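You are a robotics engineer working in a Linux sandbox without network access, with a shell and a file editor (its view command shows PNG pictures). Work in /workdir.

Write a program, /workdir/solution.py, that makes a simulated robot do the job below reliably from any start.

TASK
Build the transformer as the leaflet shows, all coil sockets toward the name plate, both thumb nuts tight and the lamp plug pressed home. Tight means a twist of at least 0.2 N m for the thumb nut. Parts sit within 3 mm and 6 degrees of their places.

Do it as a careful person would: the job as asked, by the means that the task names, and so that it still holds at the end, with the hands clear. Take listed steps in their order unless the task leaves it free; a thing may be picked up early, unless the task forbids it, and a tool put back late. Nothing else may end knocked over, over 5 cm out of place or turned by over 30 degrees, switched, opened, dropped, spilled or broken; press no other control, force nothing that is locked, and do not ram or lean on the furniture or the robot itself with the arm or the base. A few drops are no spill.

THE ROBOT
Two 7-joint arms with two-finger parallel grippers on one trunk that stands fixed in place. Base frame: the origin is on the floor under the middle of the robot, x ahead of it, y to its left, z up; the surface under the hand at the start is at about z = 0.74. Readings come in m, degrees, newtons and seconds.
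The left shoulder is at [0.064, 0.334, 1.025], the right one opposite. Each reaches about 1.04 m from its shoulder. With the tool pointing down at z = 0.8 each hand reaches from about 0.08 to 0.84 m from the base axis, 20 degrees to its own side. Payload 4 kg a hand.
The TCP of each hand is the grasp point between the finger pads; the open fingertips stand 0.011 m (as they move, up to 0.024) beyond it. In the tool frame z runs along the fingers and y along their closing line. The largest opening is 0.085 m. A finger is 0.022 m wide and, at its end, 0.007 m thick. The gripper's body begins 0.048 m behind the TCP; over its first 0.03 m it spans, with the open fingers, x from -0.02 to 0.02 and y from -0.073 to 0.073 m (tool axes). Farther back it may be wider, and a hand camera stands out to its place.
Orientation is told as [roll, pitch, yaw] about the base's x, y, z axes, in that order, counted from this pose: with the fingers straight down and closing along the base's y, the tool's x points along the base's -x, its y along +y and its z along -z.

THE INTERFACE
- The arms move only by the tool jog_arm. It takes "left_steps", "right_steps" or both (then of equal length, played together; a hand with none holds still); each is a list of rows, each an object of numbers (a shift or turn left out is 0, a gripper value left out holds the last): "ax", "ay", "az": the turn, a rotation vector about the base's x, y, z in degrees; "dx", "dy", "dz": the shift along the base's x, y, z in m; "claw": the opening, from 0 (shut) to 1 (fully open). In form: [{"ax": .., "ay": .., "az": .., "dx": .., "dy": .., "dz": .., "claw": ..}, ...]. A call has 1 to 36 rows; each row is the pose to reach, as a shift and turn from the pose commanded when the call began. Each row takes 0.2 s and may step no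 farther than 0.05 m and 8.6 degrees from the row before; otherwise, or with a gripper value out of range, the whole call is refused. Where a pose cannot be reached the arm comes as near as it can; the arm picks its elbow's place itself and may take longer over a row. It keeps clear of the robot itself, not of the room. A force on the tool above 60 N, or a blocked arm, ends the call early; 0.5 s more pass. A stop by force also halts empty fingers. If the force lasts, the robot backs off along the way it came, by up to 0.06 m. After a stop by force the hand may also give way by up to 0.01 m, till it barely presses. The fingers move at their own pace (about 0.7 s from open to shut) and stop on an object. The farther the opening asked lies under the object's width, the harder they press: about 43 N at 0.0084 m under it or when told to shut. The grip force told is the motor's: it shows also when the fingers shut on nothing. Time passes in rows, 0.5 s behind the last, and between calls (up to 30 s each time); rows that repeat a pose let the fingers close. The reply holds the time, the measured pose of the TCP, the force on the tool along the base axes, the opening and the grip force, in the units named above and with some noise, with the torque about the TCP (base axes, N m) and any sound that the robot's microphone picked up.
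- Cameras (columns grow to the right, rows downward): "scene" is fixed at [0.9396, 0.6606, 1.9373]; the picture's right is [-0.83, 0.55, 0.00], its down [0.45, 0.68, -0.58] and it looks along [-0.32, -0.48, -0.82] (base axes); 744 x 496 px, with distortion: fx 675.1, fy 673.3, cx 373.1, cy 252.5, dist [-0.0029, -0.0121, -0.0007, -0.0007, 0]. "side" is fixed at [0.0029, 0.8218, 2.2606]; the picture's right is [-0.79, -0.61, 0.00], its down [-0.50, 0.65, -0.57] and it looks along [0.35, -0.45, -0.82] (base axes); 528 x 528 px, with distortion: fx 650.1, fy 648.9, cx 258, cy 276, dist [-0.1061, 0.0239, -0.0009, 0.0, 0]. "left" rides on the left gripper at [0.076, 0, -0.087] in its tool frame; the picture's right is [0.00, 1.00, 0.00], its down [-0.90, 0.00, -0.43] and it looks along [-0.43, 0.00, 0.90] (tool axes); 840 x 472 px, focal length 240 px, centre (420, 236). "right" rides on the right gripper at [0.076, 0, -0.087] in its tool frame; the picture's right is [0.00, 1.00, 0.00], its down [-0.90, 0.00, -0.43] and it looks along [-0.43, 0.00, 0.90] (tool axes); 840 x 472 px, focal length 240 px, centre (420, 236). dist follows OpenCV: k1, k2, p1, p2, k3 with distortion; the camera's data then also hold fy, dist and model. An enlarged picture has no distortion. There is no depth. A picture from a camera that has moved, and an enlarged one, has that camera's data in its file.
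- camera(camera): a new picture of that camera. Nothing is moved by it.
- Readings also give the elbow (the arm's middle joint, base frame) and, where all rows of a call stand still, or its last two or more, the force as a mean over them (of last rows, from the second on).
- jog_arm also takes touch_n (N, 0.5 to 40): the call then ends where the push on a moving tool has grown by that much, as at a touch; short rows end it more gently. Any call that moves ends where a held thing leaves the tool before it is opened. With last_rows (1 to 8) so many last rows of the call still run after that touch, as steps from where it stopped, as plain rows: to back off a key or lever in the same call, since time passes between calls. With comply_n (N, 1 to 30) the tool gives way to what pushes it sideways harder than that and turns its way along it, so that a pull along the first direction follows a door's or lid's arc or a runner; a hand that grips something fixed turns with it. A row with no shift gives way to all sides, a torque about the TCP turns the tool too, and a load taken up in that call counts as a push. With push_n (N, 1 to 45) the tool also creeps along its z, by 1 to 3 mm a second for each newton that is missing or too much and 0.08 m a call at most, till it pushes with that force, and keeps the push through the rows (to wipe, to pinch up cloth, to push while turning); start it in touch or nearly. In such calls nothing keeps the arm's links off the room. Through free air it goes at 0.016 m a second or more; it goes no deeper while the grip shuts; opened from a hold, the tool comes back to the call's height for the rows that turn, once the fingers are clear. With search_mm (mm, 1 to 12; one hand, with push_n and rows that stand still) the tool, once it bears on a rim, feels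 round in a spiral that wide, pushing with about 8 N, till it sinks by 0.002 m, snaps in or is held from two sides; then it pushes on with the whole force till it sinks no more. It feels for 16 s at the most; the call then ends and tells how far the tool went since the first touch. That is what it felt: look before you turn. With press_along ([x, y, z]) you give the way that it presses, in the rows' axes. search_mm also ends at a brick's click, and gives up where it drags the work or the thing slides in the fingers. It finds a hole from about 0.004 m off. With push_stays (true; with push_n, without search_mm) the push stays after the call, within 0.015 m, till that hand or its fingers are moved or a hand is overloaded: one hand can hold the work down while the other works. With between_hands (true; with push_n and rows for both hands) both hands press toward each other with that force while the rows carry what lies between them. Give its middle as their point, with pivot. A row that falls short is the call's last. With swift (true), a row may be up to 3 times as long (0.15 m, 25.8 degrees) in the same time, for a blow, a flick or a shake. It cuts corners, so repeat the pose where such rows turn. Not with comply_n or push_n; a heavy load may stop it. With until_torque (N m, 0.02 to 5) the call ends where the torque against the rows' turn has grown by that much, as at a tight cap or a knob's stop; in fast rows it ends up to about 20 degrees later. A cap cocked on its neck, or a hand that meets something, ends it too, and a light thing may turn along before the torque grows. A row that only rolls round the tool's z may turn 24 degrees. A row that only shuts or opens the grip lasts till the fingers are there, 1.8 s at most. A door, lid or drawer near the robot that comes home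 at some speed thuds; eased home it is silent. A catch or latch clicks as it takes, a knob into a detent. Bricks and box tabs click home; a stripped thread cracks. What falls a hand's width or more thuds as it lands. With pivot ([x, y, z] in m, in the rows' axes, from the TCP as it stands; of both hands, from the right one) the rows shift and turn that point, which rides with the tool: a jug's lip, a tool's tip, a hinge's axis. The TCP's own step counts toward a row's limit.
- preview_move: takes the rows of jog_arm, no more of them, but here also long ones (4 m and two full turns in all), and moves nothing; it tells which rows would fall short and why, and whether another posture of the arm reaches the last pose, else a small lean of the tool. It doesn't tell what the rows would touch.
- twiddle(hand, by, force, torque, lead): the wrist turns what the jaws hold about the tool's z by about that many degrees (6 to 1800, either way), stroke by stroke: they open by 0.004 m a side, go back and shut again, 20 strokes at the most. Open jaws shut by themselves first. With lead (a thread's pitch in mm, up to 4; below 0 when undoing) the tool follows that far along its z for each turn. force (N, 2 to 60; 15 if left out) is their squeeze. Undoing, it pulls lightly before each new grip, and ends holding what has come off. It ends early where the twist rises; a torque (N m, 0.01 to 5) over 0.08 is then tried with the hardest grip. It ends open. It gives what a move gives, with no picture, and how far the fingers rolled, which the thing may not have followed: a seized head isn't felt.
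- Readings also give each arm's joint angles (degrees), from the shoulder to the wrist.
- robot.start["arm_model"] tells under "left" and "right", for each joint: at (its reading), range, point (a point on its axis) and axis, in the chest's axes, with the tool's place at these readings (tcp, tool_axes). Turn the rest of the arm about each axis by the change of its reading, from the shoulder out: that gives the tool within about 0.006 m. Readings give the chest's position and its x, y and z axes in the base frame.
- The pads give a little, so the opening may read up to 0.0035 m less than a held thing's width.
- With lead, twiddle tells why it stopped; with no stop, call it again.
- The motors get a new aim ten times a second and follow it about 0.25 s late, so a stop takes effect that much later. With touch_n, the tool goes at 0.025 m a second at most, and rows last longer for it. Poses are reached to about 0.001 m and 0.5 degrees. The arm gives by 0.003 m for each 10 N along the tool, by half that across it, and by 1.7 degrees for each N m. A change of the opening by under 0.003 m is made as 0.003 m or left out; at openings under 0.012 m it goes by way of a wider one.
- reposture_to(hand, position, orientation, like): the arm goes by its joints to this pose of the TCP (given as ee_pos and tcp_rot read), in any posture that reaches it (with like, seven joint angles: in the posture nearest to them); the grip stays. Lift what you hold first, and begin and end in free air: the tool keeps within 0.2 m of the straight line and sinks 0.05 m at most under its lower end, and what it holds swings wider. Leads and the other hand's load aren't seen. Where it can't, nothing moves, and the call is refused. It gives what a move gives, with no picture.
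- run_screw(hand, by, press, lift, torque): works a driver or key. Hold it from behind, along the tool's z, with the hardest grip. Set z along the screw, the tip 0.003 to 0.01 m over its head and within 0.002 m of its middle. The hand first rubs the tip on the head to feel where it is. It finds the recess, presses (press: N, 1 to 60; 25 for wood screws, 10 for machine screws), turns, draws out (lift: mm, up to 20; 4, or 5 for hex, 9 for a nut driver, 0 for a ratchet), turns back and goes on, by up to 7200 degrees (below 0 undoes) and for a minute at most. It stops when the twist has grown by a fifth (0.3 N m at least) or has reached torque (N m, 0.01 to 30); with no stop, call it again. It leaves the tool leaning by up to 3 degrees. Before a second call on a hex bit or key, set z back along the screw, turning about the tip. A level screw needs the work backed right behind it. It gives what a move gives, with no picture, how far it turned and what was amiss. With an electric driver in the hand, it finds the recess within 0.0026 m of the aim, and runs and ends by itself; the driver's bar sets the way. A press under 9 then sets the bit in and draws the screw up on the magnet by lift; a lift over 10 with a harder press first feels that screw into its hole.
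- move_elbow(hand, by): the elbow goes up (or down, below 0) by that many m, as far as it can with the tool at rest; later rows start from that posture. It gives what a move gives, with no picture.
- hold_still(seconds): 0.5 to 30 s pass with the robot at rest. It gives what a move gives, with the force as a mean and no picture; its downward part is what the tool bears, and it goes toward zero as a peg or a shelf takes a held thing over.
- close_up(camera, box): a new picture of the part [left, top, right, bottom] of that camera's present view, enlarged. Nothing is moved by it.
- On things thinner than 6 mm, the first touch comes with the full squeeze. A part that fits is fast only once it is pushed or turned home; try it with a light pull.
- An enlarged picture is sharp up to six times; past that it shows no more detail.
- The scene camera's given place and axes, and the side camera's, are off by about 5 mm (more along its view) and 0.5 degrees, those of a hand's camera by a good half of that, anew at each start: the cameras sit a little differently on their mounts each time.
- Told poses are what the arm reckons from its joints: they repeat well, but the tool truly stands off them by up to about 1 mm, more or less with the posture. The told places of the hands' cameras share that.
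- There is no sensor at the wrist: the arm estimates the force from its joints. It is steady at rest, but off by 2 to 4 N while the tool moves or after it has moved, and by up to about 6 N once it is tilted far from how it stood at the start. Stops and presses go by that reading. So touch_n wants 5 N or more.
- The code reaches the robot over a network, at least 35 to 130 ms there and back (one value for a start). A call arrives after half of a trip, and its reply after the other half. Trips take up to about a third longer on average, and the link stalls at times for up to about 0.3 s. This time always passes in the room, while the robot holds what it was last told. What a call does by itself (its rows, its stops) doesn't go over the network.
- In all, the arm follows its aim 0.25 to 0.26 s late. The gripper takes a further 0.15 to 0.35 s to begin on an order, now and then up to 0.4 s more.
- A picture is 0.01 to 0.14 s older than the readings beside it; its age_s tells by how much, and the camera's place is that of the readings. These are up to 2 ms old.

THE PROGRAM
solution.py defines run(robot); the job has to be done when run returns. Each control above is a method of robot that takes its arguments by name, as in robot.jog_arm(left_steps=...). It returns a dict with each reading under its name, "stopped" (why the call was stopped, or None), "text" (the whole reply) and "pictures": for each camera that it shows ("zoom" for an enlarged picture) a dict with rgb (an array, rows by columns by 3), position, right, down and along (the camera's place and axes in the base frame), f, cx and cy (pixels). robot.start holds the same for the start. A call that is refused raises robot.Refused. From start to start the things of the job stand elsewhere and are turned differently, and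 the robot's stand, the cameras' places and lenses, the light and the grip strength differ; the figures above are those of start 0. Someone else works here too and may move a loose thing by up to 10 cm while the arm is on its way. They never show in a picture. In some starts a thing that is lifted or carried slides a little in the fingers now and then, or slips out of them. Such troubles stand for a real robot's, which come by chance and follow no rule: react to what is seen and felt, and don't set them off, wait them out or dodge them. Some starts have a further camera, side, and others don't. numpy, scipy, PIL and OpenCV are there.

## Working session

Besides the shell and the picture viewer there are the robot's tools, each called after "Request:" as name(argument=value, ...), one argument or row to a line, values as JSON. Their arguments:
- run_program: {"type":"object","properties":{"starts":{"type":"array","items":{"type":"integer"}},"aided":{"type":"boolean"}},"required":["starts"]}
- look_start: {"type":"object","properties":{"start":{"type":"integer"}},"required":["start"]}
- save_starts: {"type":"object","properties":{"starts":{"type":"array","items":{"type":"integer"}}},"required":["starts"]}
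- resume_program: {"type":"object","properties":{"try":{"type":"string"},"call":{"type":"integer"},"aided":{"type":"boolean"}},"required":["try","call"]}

Start 0 reads:
t: 0.0
left_ee_pos: [0.4395, 0.3189, 1.0787]
left_tcp_rot: [0.0, 0.0, -0.1]
left_ft_force: [0.0, 0.0, 0.0]
left_moment: [0.0, 0.0, 0.0]
left_finger_gap: 0.0852
left_finger_force: 0.1
left_joint angles: [48.7, 13.3, 60.0, 91.4, -11.6, 82.0, -167.6]
left_elbow: [0.134, 0.2591, 1.4329]
right_ee_pos: [0.4417, -0.1285, 1.1214]
right_tcp_rot: [0.0, -0.1, -0.1]
right_ft_force: [0.0, 0.0, 0.0]
right_moment: [0.0, 0.0, 0.0]
right_finger_gap: 0.0852
right_finger_force: 0.1
right_joint angles: [6.3, 18.9, -32.0, 72.8, 10.0, 91.0, 143.2]
right_elbow: [0.1931, -0.3221, 1.4239]
chest position: [0.0001, 0.0, 1.0247]
chest axes: [[1.0, 0.0, 0.0], [0.0, 1.0, 0.0], [0.0, 0.0, 1.0]]
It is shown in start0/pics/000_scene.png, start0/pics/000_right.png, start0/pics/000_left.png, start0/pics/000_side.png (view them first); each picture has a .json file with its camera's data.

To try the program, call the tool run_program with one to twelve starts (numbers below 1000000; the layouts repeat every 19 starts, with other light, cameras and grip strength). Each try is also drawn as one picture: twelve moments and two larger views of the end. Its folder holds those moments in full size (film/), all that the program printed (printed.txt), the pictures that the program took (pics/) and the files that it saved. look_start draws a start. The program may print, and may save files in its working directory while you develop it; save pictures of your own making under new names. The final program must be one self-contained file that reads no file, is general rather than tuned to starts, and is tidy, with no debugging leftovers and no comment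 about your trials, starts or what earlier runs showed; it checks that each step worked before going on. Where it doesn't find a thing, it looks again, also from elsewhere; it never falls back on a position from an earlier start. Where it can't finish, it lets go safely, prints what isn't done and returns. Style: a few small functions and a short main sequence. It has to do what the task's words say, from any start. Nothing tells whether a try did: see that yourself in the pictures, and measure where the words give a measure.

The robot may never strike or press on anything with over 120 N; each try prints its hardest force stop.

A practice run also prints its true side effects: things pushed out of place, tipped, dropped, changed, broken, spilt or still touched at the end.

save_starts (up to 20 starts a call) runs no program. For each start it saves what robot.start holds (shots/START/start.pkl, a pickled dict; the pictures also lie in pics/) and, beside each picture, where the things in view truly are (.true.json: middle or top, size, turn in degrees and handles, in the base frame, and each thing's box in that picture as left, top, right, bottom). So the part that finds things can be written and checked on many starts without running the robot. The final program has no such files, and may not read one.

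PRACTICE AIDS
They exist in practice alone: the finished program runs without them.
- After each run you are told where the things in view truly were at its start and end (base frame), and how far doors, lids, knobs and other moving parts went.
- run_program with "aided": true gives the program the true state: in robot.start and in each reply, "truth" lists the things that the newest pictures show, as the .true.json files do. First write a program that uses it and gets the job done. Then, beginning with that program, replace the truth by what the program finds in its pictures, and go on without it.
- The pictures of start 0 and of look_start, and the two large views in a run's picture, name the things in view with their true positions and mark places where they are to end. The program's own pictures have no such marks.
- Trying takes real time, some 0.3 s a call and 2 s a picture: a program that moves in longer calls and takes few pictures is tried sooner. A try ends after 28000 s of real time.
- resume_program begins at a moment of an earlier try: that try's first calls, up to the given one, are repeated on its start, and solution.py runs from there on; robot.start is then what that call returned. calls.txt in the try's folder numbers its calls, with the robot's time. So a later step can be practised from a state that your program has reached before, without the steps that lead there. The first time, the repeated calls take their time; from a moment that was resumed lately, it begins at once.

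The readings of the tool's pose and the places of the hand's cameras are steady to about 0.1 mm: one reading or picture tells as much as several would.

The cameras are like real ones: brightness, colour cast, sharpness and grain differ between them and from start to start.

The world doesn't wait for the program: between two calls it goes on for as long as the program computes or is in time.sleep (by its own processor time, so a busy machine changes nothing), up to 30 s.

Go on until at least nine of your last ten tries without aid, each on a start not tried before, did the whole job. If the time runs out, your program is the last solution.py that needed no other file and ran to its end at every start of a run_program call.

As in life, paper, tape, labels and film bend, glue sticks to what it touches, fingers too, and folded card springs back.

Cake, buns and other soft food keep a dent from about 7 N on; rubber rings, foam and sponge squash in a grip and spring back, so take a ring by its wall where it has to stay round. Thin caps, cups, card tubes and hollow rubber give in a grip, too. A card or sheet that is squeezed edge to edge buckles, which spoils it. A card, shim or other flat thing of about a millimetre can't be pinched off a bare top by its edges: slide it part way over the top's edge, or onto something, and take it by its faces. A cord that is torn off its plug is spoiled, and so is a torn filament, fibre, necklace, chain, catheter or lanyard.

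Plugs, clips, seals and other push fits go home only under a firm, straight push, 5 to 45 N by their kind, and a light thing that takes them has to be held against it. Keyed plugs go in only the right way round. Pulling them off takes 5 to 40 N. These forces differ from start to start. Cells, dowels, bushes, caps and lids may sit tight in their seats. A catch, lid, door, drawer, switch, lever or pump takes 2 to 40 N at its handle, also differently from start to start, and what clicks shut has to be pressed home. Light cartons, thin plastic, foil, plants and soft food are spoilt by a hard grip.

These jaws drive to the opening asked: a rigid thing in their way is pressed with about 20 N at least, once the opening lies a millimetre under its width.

```bash
cd /workdir; ls -laR . | head -50; cat start0/pics/*.json
```

```text
.:
total 16
drwxr-xr-x  4 agent agent 4096 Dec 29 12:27 .
drwxr-xr-x 22 root  root  4096 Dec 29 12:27 ..
drwxr-xr-x  2 agent agent 4096 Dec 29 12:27 pics
drwxr-xr-x  3 agent agent 4096 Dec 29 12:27 start0

./pics:
total 8
drwxr-xr-x 2 agent agent 4096 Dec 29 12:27 .
drwxr-xr-x 4 agent agent 4096 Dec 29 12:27 ..

./start0:
total 12
drwxr-xr-x 3 agent agent 4096 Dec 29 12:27 .
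drwxr-xr-x 4 agent agent 4096 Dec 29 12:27 ..
drwxr-xr-x 2 agent agent 4096 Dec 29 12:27 pics

./start0/pics:
total 1892
drwxr-xr-x 2 agent agent   4096 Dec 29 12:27 .
drwxr-xr-x 3 agent agent   4096 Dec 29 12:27 ..
-rw-r--r-- 1 agent agent    195 Jan  1  1970 000_left.json
-rw-r--r-- 1 agent agent 484348 Jan  1  1970 000_left.png
-rw-r--r-- 1 agent agent    197 Jan  1  1970 000_right.json
-rw-r--r-- 1 agent agent 549091 Jan  1  1970 000_right.png
-rw-r--r-- 1 agent agent    278 Jan  1  1970 000_scene.json
-rw-r--r-- 1 agent agent 479564 Jan  1  1970 000_scene.png
-rw-r--r-- 1 agent agent    275 Jan  1  1970 000_side.json
-rw-r--r-- 1 agent agent 388660 Jan  1  1970 000_side.png
{"position": [0.3622, 0.3196, 1.1654], "right": [0.0022, 1.0, -0.0003], "down": [0.902, -0.0018, 0.4317], "along": [0.4317, -0.0012, -0.902], "f": 240.4, "cx": 420.0, "cy": 236.0, "age_s": 0.043}{"position": [0.3648, -0.1286, 1.208], "right": [0.0014, 1.0, -0.0014], "down": [0.9013, -0.0006, 0.4332], "along": [0.4332, -0.0019, -0.9013], "f": 240.4, "cx": 420.0, "cy": 236.0, "age_s": 0.044}{"position": [0.9396, 0.6606, 1.9373], "right": [-0.8349, 0.5504, 0.0], "down": [0.4497, 0.6821, -0.5766], "along": [-0.3174, -0.4814, -0.817], "f": 675.1, "cx": 373.1, "cy": 252.5, "fy": 673.3, "dist": [-0.0029, -0.0121, -0.0007, -0.0007, 0], "model": "radial", "age_s": 0.048}{"position": [0.0029, 0.8218, 2.2606], "right": [-0.7925, -0.6099, 0.0], "down": [-0.5009, 0.6509, -0.5705], "along": [0.3479, -0.4522, -0.8213], "f": 650.1, "cx": 258.0, "cy": 276.0, "fy": 648.9, "dist": [-0.1061, 0.0239, -0.0009, 0.0, 0], "model": "radial", "age_s": 0.019}
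```

View /workdir/start0/pics/000_scene.png

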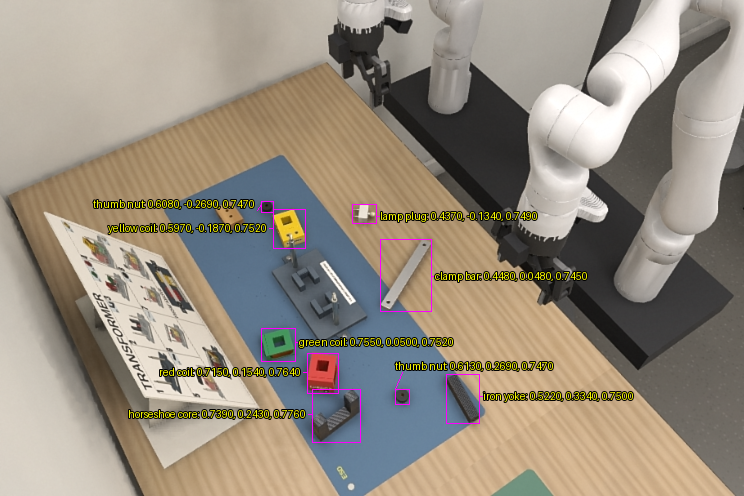

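View /workdir/start0/pics/000_right.png

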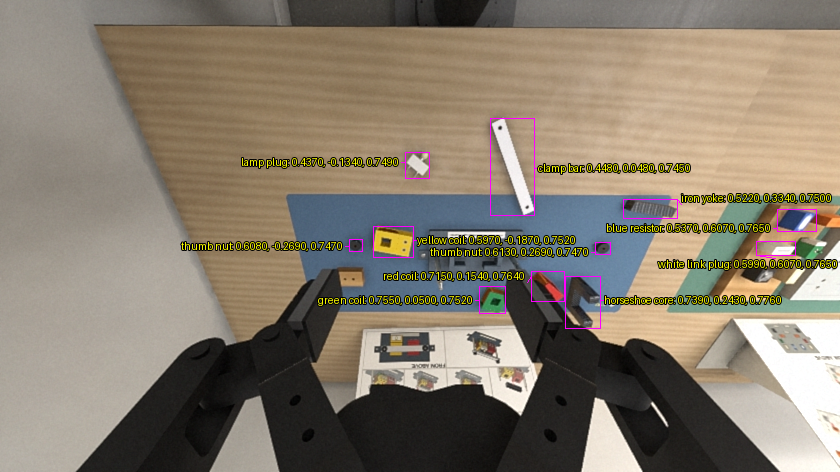

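View /workdir/start0/pics/000_left.png

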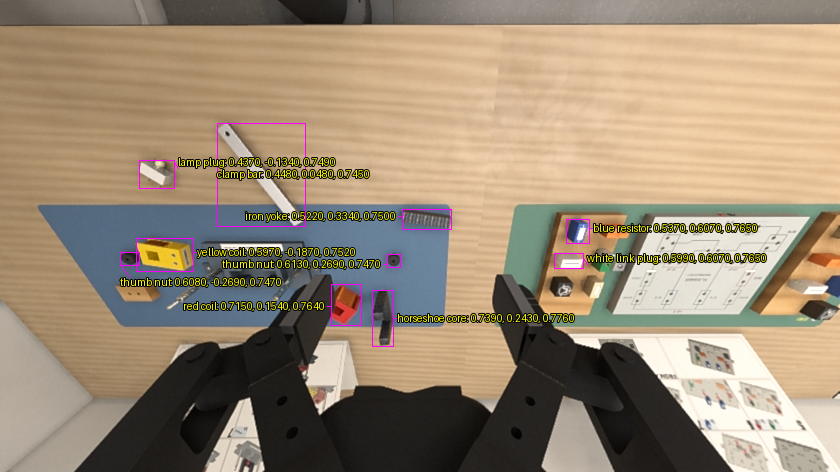

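View /workdir/start0/pics/000_side.png

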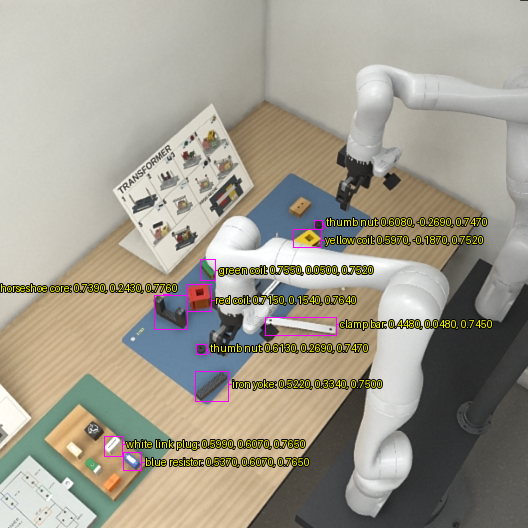

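Request:
save_starts(
  starts=[0,1,2,3,4,5,6,7,8,9,10,11,12,13,14,15,16,17,18],
)

```text
shots/0: start.pkl, pics/000_scene.true.json, pics/000_right.true.json, pics/000_left.true.json, pics/000_side.true.json
shots/1: start.pkl, pics/000_scene.true.json, pics/000_right.true.json, pics/000_left.true.json, pics/000_side.true.json
shots/2: start.pkl, pics/000_scene.true.json, pics/000_right.true.json, pics/000_left.true.json, pics/000_side.true.json
shots/3: start.pkl, pics/000_scene.true.json, pics/000_right.true.json, pics/000_left.true.json, pics/000_side.true.json
shots/4: start.pkl, pics/000_scene.true.json, pics/000_right.true.json, pics/000_left.true.json, pics/000_side.true.json
shots/5: start.pkl, pics/000_scene.true.json, pics/000_right.true.json, pics/000_left.true.json, pics/000_side.true.json
shots/6: start.pkl, pics/000_scene.true.json, pics/000_right.true.json, pics/000_left.true.json, pics/000_side.true.json
shots/7: start.pkl, pics/000_scene.true.json, pics/000_right.true.json, pics/000_left.true.json, pics/000_side.true.json
shots/8: start.pkl, pics/000_scene.true.json, pics/000_right.true.json, pics/000_left.true.json, pics/000_side.true.json
shots/9: start.pkl, pics/000_scene.true.json, pics/000_right.true.json, pics/000_left.true.json, pics/000_side.true.json
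shots/10: start.pkl, pics/000_scene.true.json, pics/000_right.true.json, pics/000_left.true.json, pics/000_side.true.json
shots/11: start.pkl, pics/000_scene.true.json, pics/000_right.true.json, pics/000_left.true.json, pics/000_side.true.json
shots/12: start.pkl, pics/000_scene.true.json, pics/000_right.true.json, pics/000_left.true.json, pics/000_side.true.json
shots/13: start.pkl, pics/000_scene.true.json, pics/000_right.true.json, pics/000_left.true.json, pics/000_side.true.json
shots/14: start.pkl, pics/000_scene.true.json, pics/000_right.true.json, pics/000_left.true.json, pics/000_side.true.json
shots/15: start.pkl, pics/000_scene.true.json, pics/000_right.true.json, pics/000_left.true.json, pics/000_side.true.json
shots/16: start.pkl, pics/000_scene.true.json, pics/000_right.true.json, pics/000_left.true.json, pics/000_side.true.json
shots/17: start.pkl, pics/000_scene.true.json, pics/000_right.true.json, pics/000_left.true.json, pics/000_side.true.json
shots/18: start.pkl, pics/000_scene.true.json, pics/000_right.true.json, pics/000_left.true.json, pics/000_side.true.json
```

```bash
cd /workdir; nproc; free -g; python3 -c "import numpy, scipy, cv2, PIL,sys; print(sys.version, numpy.__version__, scipy.__version__, cv2.__version__, PIL.__version__)"; pip list 2>/dev/null | head -50
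```

```text
2
               total        used        free      shared  buff/cache   available
Mem:               3           0           3           0           0           3
Swap:              0           0           0
3.13.15 (main, Aug  5 2026, 12:25:43) [GCC 15.3.0] 2.3.5 1.16.1 4.12.0 12.3.0
```

```bash
cd /workdir; ls -R shots/0; cat shots/0/pics/000_scene.true.json; echo; python3 -c "
import pickle
s=pickle.load(open('shots/0/start.pkl','rb'))
for k,v in s.items():
    if k=='pictures':
        for c,p in v.items(): print(c,{a:(b if a!='rgb' else b.shape) for a,b in p.items()})
    else: print(k,repr(v))
"
```

```text
shots/0:
pics
start.pkl

shots/0/pics:
000_left.json
000_left.png
000_left.true.json
000_right.json
000_right.png
000_right.true.json
000_scene.json
000_scene.png
000_scene.true.json
000_side.json
000_side.png
000_side.true.json
{"time_s": 0.0, "things": [{"name": "horseshoe core", "centre": [0.739, 0.243, 0.776], "size": [0.09, 0.02, 0.072], "yaw": -174.0, "tilt": 0, "foot_top_z": [0.74, 0.812], "box": [312, 389, 360, 442]}, {"name": "red coil", "centre": [0.715, 0.154, 0.764], "size": [0.048, 0.055, 0.048], "yaw": 140.0, "tilt": 0, "foot_top_z": [0.74, 0.788], "box": [307, 353, 338, 393]}, {"name": "green coil", "centre": [0.755, 0.05, 0.752], "size": [0.048, 0.055, 0.024], "yaw": 74.0, "tilt": 0, "foot_top_z": [0.74, 0.764], "box": [261, 328, 295, 361]}, {"name": "yellow coil", "centre": [0.597, -0.187, 0.752], "size": [0.048, 0.076, 0.024], "yaw": 168.0, "tilt": 0, "foot_top_z": [0.74, 0.764], "box": [273, 209, 305, 248]}, {"name": "iron yoke", "centre": [0.522, 0.334, 0.75], "size": [0.09, 0.02, 0.02], "yaw": 81.0, "tilt": 0, "foot_top_z": [0.74, 0.76], "box": [446, 374, 479, 423]}, {"name": "clamp bar", "centre": [0.448, 0.048, 0.745], "size":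 [0.19, 0.022, 0.01], "yaw": -152.0, "tilt": 0, "foot_top_z": [0.74, 0.75], "box": [380, 239, 431, 311]}, {"name": "thumb nut", "centre": [0.613, 0.269, 0.747], "size": [0.026, 0.026, 0.014], "yaw": -151.0, "tilt": 0, "foot_top_z": [0.74, 0.754], "box": [395, 389, 409, 404]}, {"name": "thumb nut", "centre": [0.608, -0.269, 0.747], "size": [0.026, 0.026, 0.014], "yaw": 101.0, "tilt": 0, "foot_top_z": [0.74, 0.754], "box": [261, 201, 273, 212]}, {"name": "lamp plug", "centre": [0.437, -0.134, 0.749], "size": [0.038, 0.018, 0.051], "yaw": -129.0, "tilt": 90, "foot_top_z": [0.74, 0.758], "box": [352, 204, 376, 223]}, {"name": "blue resistor", "centre": [0.537, 0.607, 0.765], "size": [0.018, 0.038, 0.041], "yaw": -90.0, "tilt": 0, "foot_top_z": [0.745, 0.786]}, {"name": "white link plug", "centre": [0.599, 0.607, 0.765], "size": [0.038, 0.018, 0.041], "yaw": -90.0, "tilt": 0, "foot_top_z": [0.745, 0.786]}]}
stopped None
text 't: 0.0\nleft_ee_pos: [0.4395, 0.3189, 1.0787]\nleft_tcp_rot: [0.0, 0.0, -0.1]\nleft_ft_force: [0.0, 0.0, 0.0]\nleft_moment: [0.0, 0.0, 0.0]\nleft_finger_gap: 0.0852\nleft_finger_force: 0.1\nleft_joint angles: [48.7, 13.3, 60.0, 91.4, -11.6, 82.0, -167.6]\nleft_elbow: [0.134, 0.2591, 1.4329]\nright_ee_pos: [0.4417, -0.1285, 1.1214]\nright_tcp_rot: [0.0, -0.1, -0.1]\nright_ft_force: [0.0, 0.0, 0.0]\nright_moment: [0.0, 0.0, 0.0]\nright_finger_gap: 0.0852\nright_finger_force: 0.1\nright_joint angles: [6.3, 18.9, -32.0, 72.8, 10.0, 91.0, 143.2]\nright_elbow: [0.1931, -0.3221, 1.4239]\nchest position: [0.0001, 0.0, 1.0247]\nchest axes: [[1.0, 0.0, 0.0], [0.0, 1.0, 0.0], [0.0, 0.0, 1.0]]'
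t 0.0
left_ee_pos [0.4395, 0.3189, 1.0787]
left_tcp_rot [0.0, 0.0, -0.1]
left_ft_force [0.0, 0.0, 0.0]
left_moment [0.0, 0.0, 0.0]
left_finger_gap 0.0852
left_finger_force 0.1
left_joint angles [48.7, 13.3, 60.0, 91.4, -11.6, 82.0, -167.6]
left_elbow [0.134, 0.2591, 1.4329]
right_ee_pos [0.4417, -0.1285, 1.1214]
right_tcp_rot [0.0, -0.1, -0.1]
right_ft_force [0.0, 0.0, 0.0]
right_moment [0.0, 0.0, 0.0]
right_finger_gap 0.0852
right_finger_force 0.1
right_joint angles [6.3, 18.9, -32.0, 72.8, 10.0, 91.0, 143.2]
right_elbow [0.1931, -0.3221, 1.4239]
chest position [0.0001, 0.0, 1.0247]
chest axes [[1.0, 0.0, 0.0], [0.0, 1.0, 0.0], [0.0, 0.0, 1.0]]
scene {'position': array([0.9396, 0.6606, 1.9373]), 'right': array([-0.8349,  0.5504,  0.    ]), 'down': array([ 0.4497,  0.6821, -0.5766]), 'along': array([-0.3174, -0.4814, -0.817 ]), 'f': 675.1, 'cx': 373.1, 'cy': 252.5, 'fy': 673.3, 'dist': array([-0.0029, -0.0121, -0.0007, -0.0007,  0.    ]), 'model': 'radial', 'age_s': 0.048, 'rgb': (496, 744, 3)}
right {'position': array([ 0.3648, -0.1286,  1.208 ]), 'right': array([ 0.0014,  1.    , -0.0014]), 'down': array([ 9.013e-01, -6.000e-04,  4.332e-01]), 'along': array([ 0.4332, -0.0019, -0.9013]), 'f': 240.4, 'cx': 420.0, 'cy': 236.0, 'age_s': 0.044, 'rgb': (472, 840, 3)}
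left {'position': array([0.3622, 0.3196, 1.1654]), 'right': array([ 2.2e-03,  1.0e+00, -3.0e-04]), 'down': array([ 0.902 , -0.0018,  0.4317]), 'along': array([ 0.4317, -0.0012, -0.902 ]), 'f': 240.4, 'cx': 420.0, 'cy': 236.0, 'age_s': 0.043, 'rgb': (472, 840, 3)}
side {'position': array([0.0029, 0.8218, 2.2606]), 'right': array([-0.7925, -0.6099,  0.    ]), 'down': array([-0.5009,  0.6509, -0.5705]), 'along': array([ 0.3479, -0.4522, -0.8213]), 'f': 650.1, 'cx': 258.0, 'cy': 276.0, 'fy': 648.9, 'dist': array([-0.1061,  0.0239, -0.0009,  0.    ,  0.    ]), 'model': 'radial', 'age_s': 0.019, 'rgb': (528, 528, 3)}
arm_model {'left': {'at': [48.67, 13.28, 60.01, 91.41, -11.59, 81.98, -167.59], 'range': [[-175.0, 175.0], [-126.0, 126.0], [-175.0, 175.0], [2.0, 145.0], [-175.0, 175.0], [-117.0, 117.0], [-175.0, 175.0]], 'point': [[0.06, 0.33, -0.1284], [0.064, 0.3336, 0.0], [0.1007, 0.3015, 0.2048], [0.1338, 0.259, 0.4082], [0.3366, 0.2969, 0.3781], [0.4392, 0.319, 0.3634], [0.4394, 0.3189, 0.1959]], 'axis': [[0.0, 0.0, -1.0], [0.751, 0.6603, 0.0], [0.1517, -0.1725, 0.9733], [-0.1813, 0.9631, 0.1989], [0.9676, 0.2108, -0.1386], [-0.2129, 0.9771, 0.0], [0.0008, 0.0002, -1.0]], 'slides': [False, False, False, False, False, False, False], 'tcp': [0.4395, 0.3189, 0.0539], 'tool_axes': [[-1.0, 0.0021, -0.0008], [0.0021, 1.0, 0.0002], [0.0008, 0.0002, -1.0]]}, 'right': {'at': [6.3, 18.9, -32.04, 72.75, 10.02, 90.96, 143.18], 'range': [[-175.0, 175.0], [-126.0, 126.0], [-175.0, 175.0], [2.0, 145.0], [-175.0, 175.0], [-117.0, 117.0], [-175.0, 175.0]], 'point': [[0.06, -0.33, -0.1284], [0.0606, -0.3353, 0.0], [0.129, -0.3342, 0.199], [0.193, -0.3217, 0.3992], [0.3562, -0.192, 0.4041], [0.441, -0.1285, 0.406], [0.4413, -0.1284, 0.2385]], 'axis': [[0.0, 0.0, 1.0], [-0.1098, 0.994, 0.0],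 [-0.322, -0.0356, -0.9461], [-0.592, 0.7874, 0.1719], [-0.8011, -0.5983, -0.0183], [-0.5983, 0.8012, -0.0021], [-0.0024, 0.0008, 1.0]], 'slides': [False, False, False, False, False, False, False], 'tcp': [0.4416, -0.1286, 0.0965], 'tool_axes': [[-1.0, 0.0011, -0.0024], [0.0012, 1.0, -0.0007], [0.0024, -0.0008, -1.0]]}}
```

```bash
cd /workdir; python3 -c "
from PIL import Image
ims=[Image.open(f'shots/{i}/pics/000_scene.png') for i in range(19)]
print([i.size for i in ims])
for k in range(0,19,6):
    W=Image.new('RGB',(744*2,496*3))
    for j,im in enumerate(ims[k:k+6]): W.paste(im,((j%2)*744,(j//2)*496))
    W.save(f'/tmp/m{k}.png')
"; for i in $(seq 0 18); do ls shots/$i/pics/*.png | wc -l; done | tr '\n' ' '
```

```text
[(744, 496), (744, 496), (744, 496), (744, 496), (744, 496), (744, 496), (744, 496), (744, 496), (744, 496), (744, 496), (744, 496), (744, 496), (744, 496), (744, 496), (744, 496), (744, 496), (744, 496), (744, 496), (744, 496)]
4 4 4 4 4 4 4 4 4 4 4 4 4 4 4 4 4 4 4 
```

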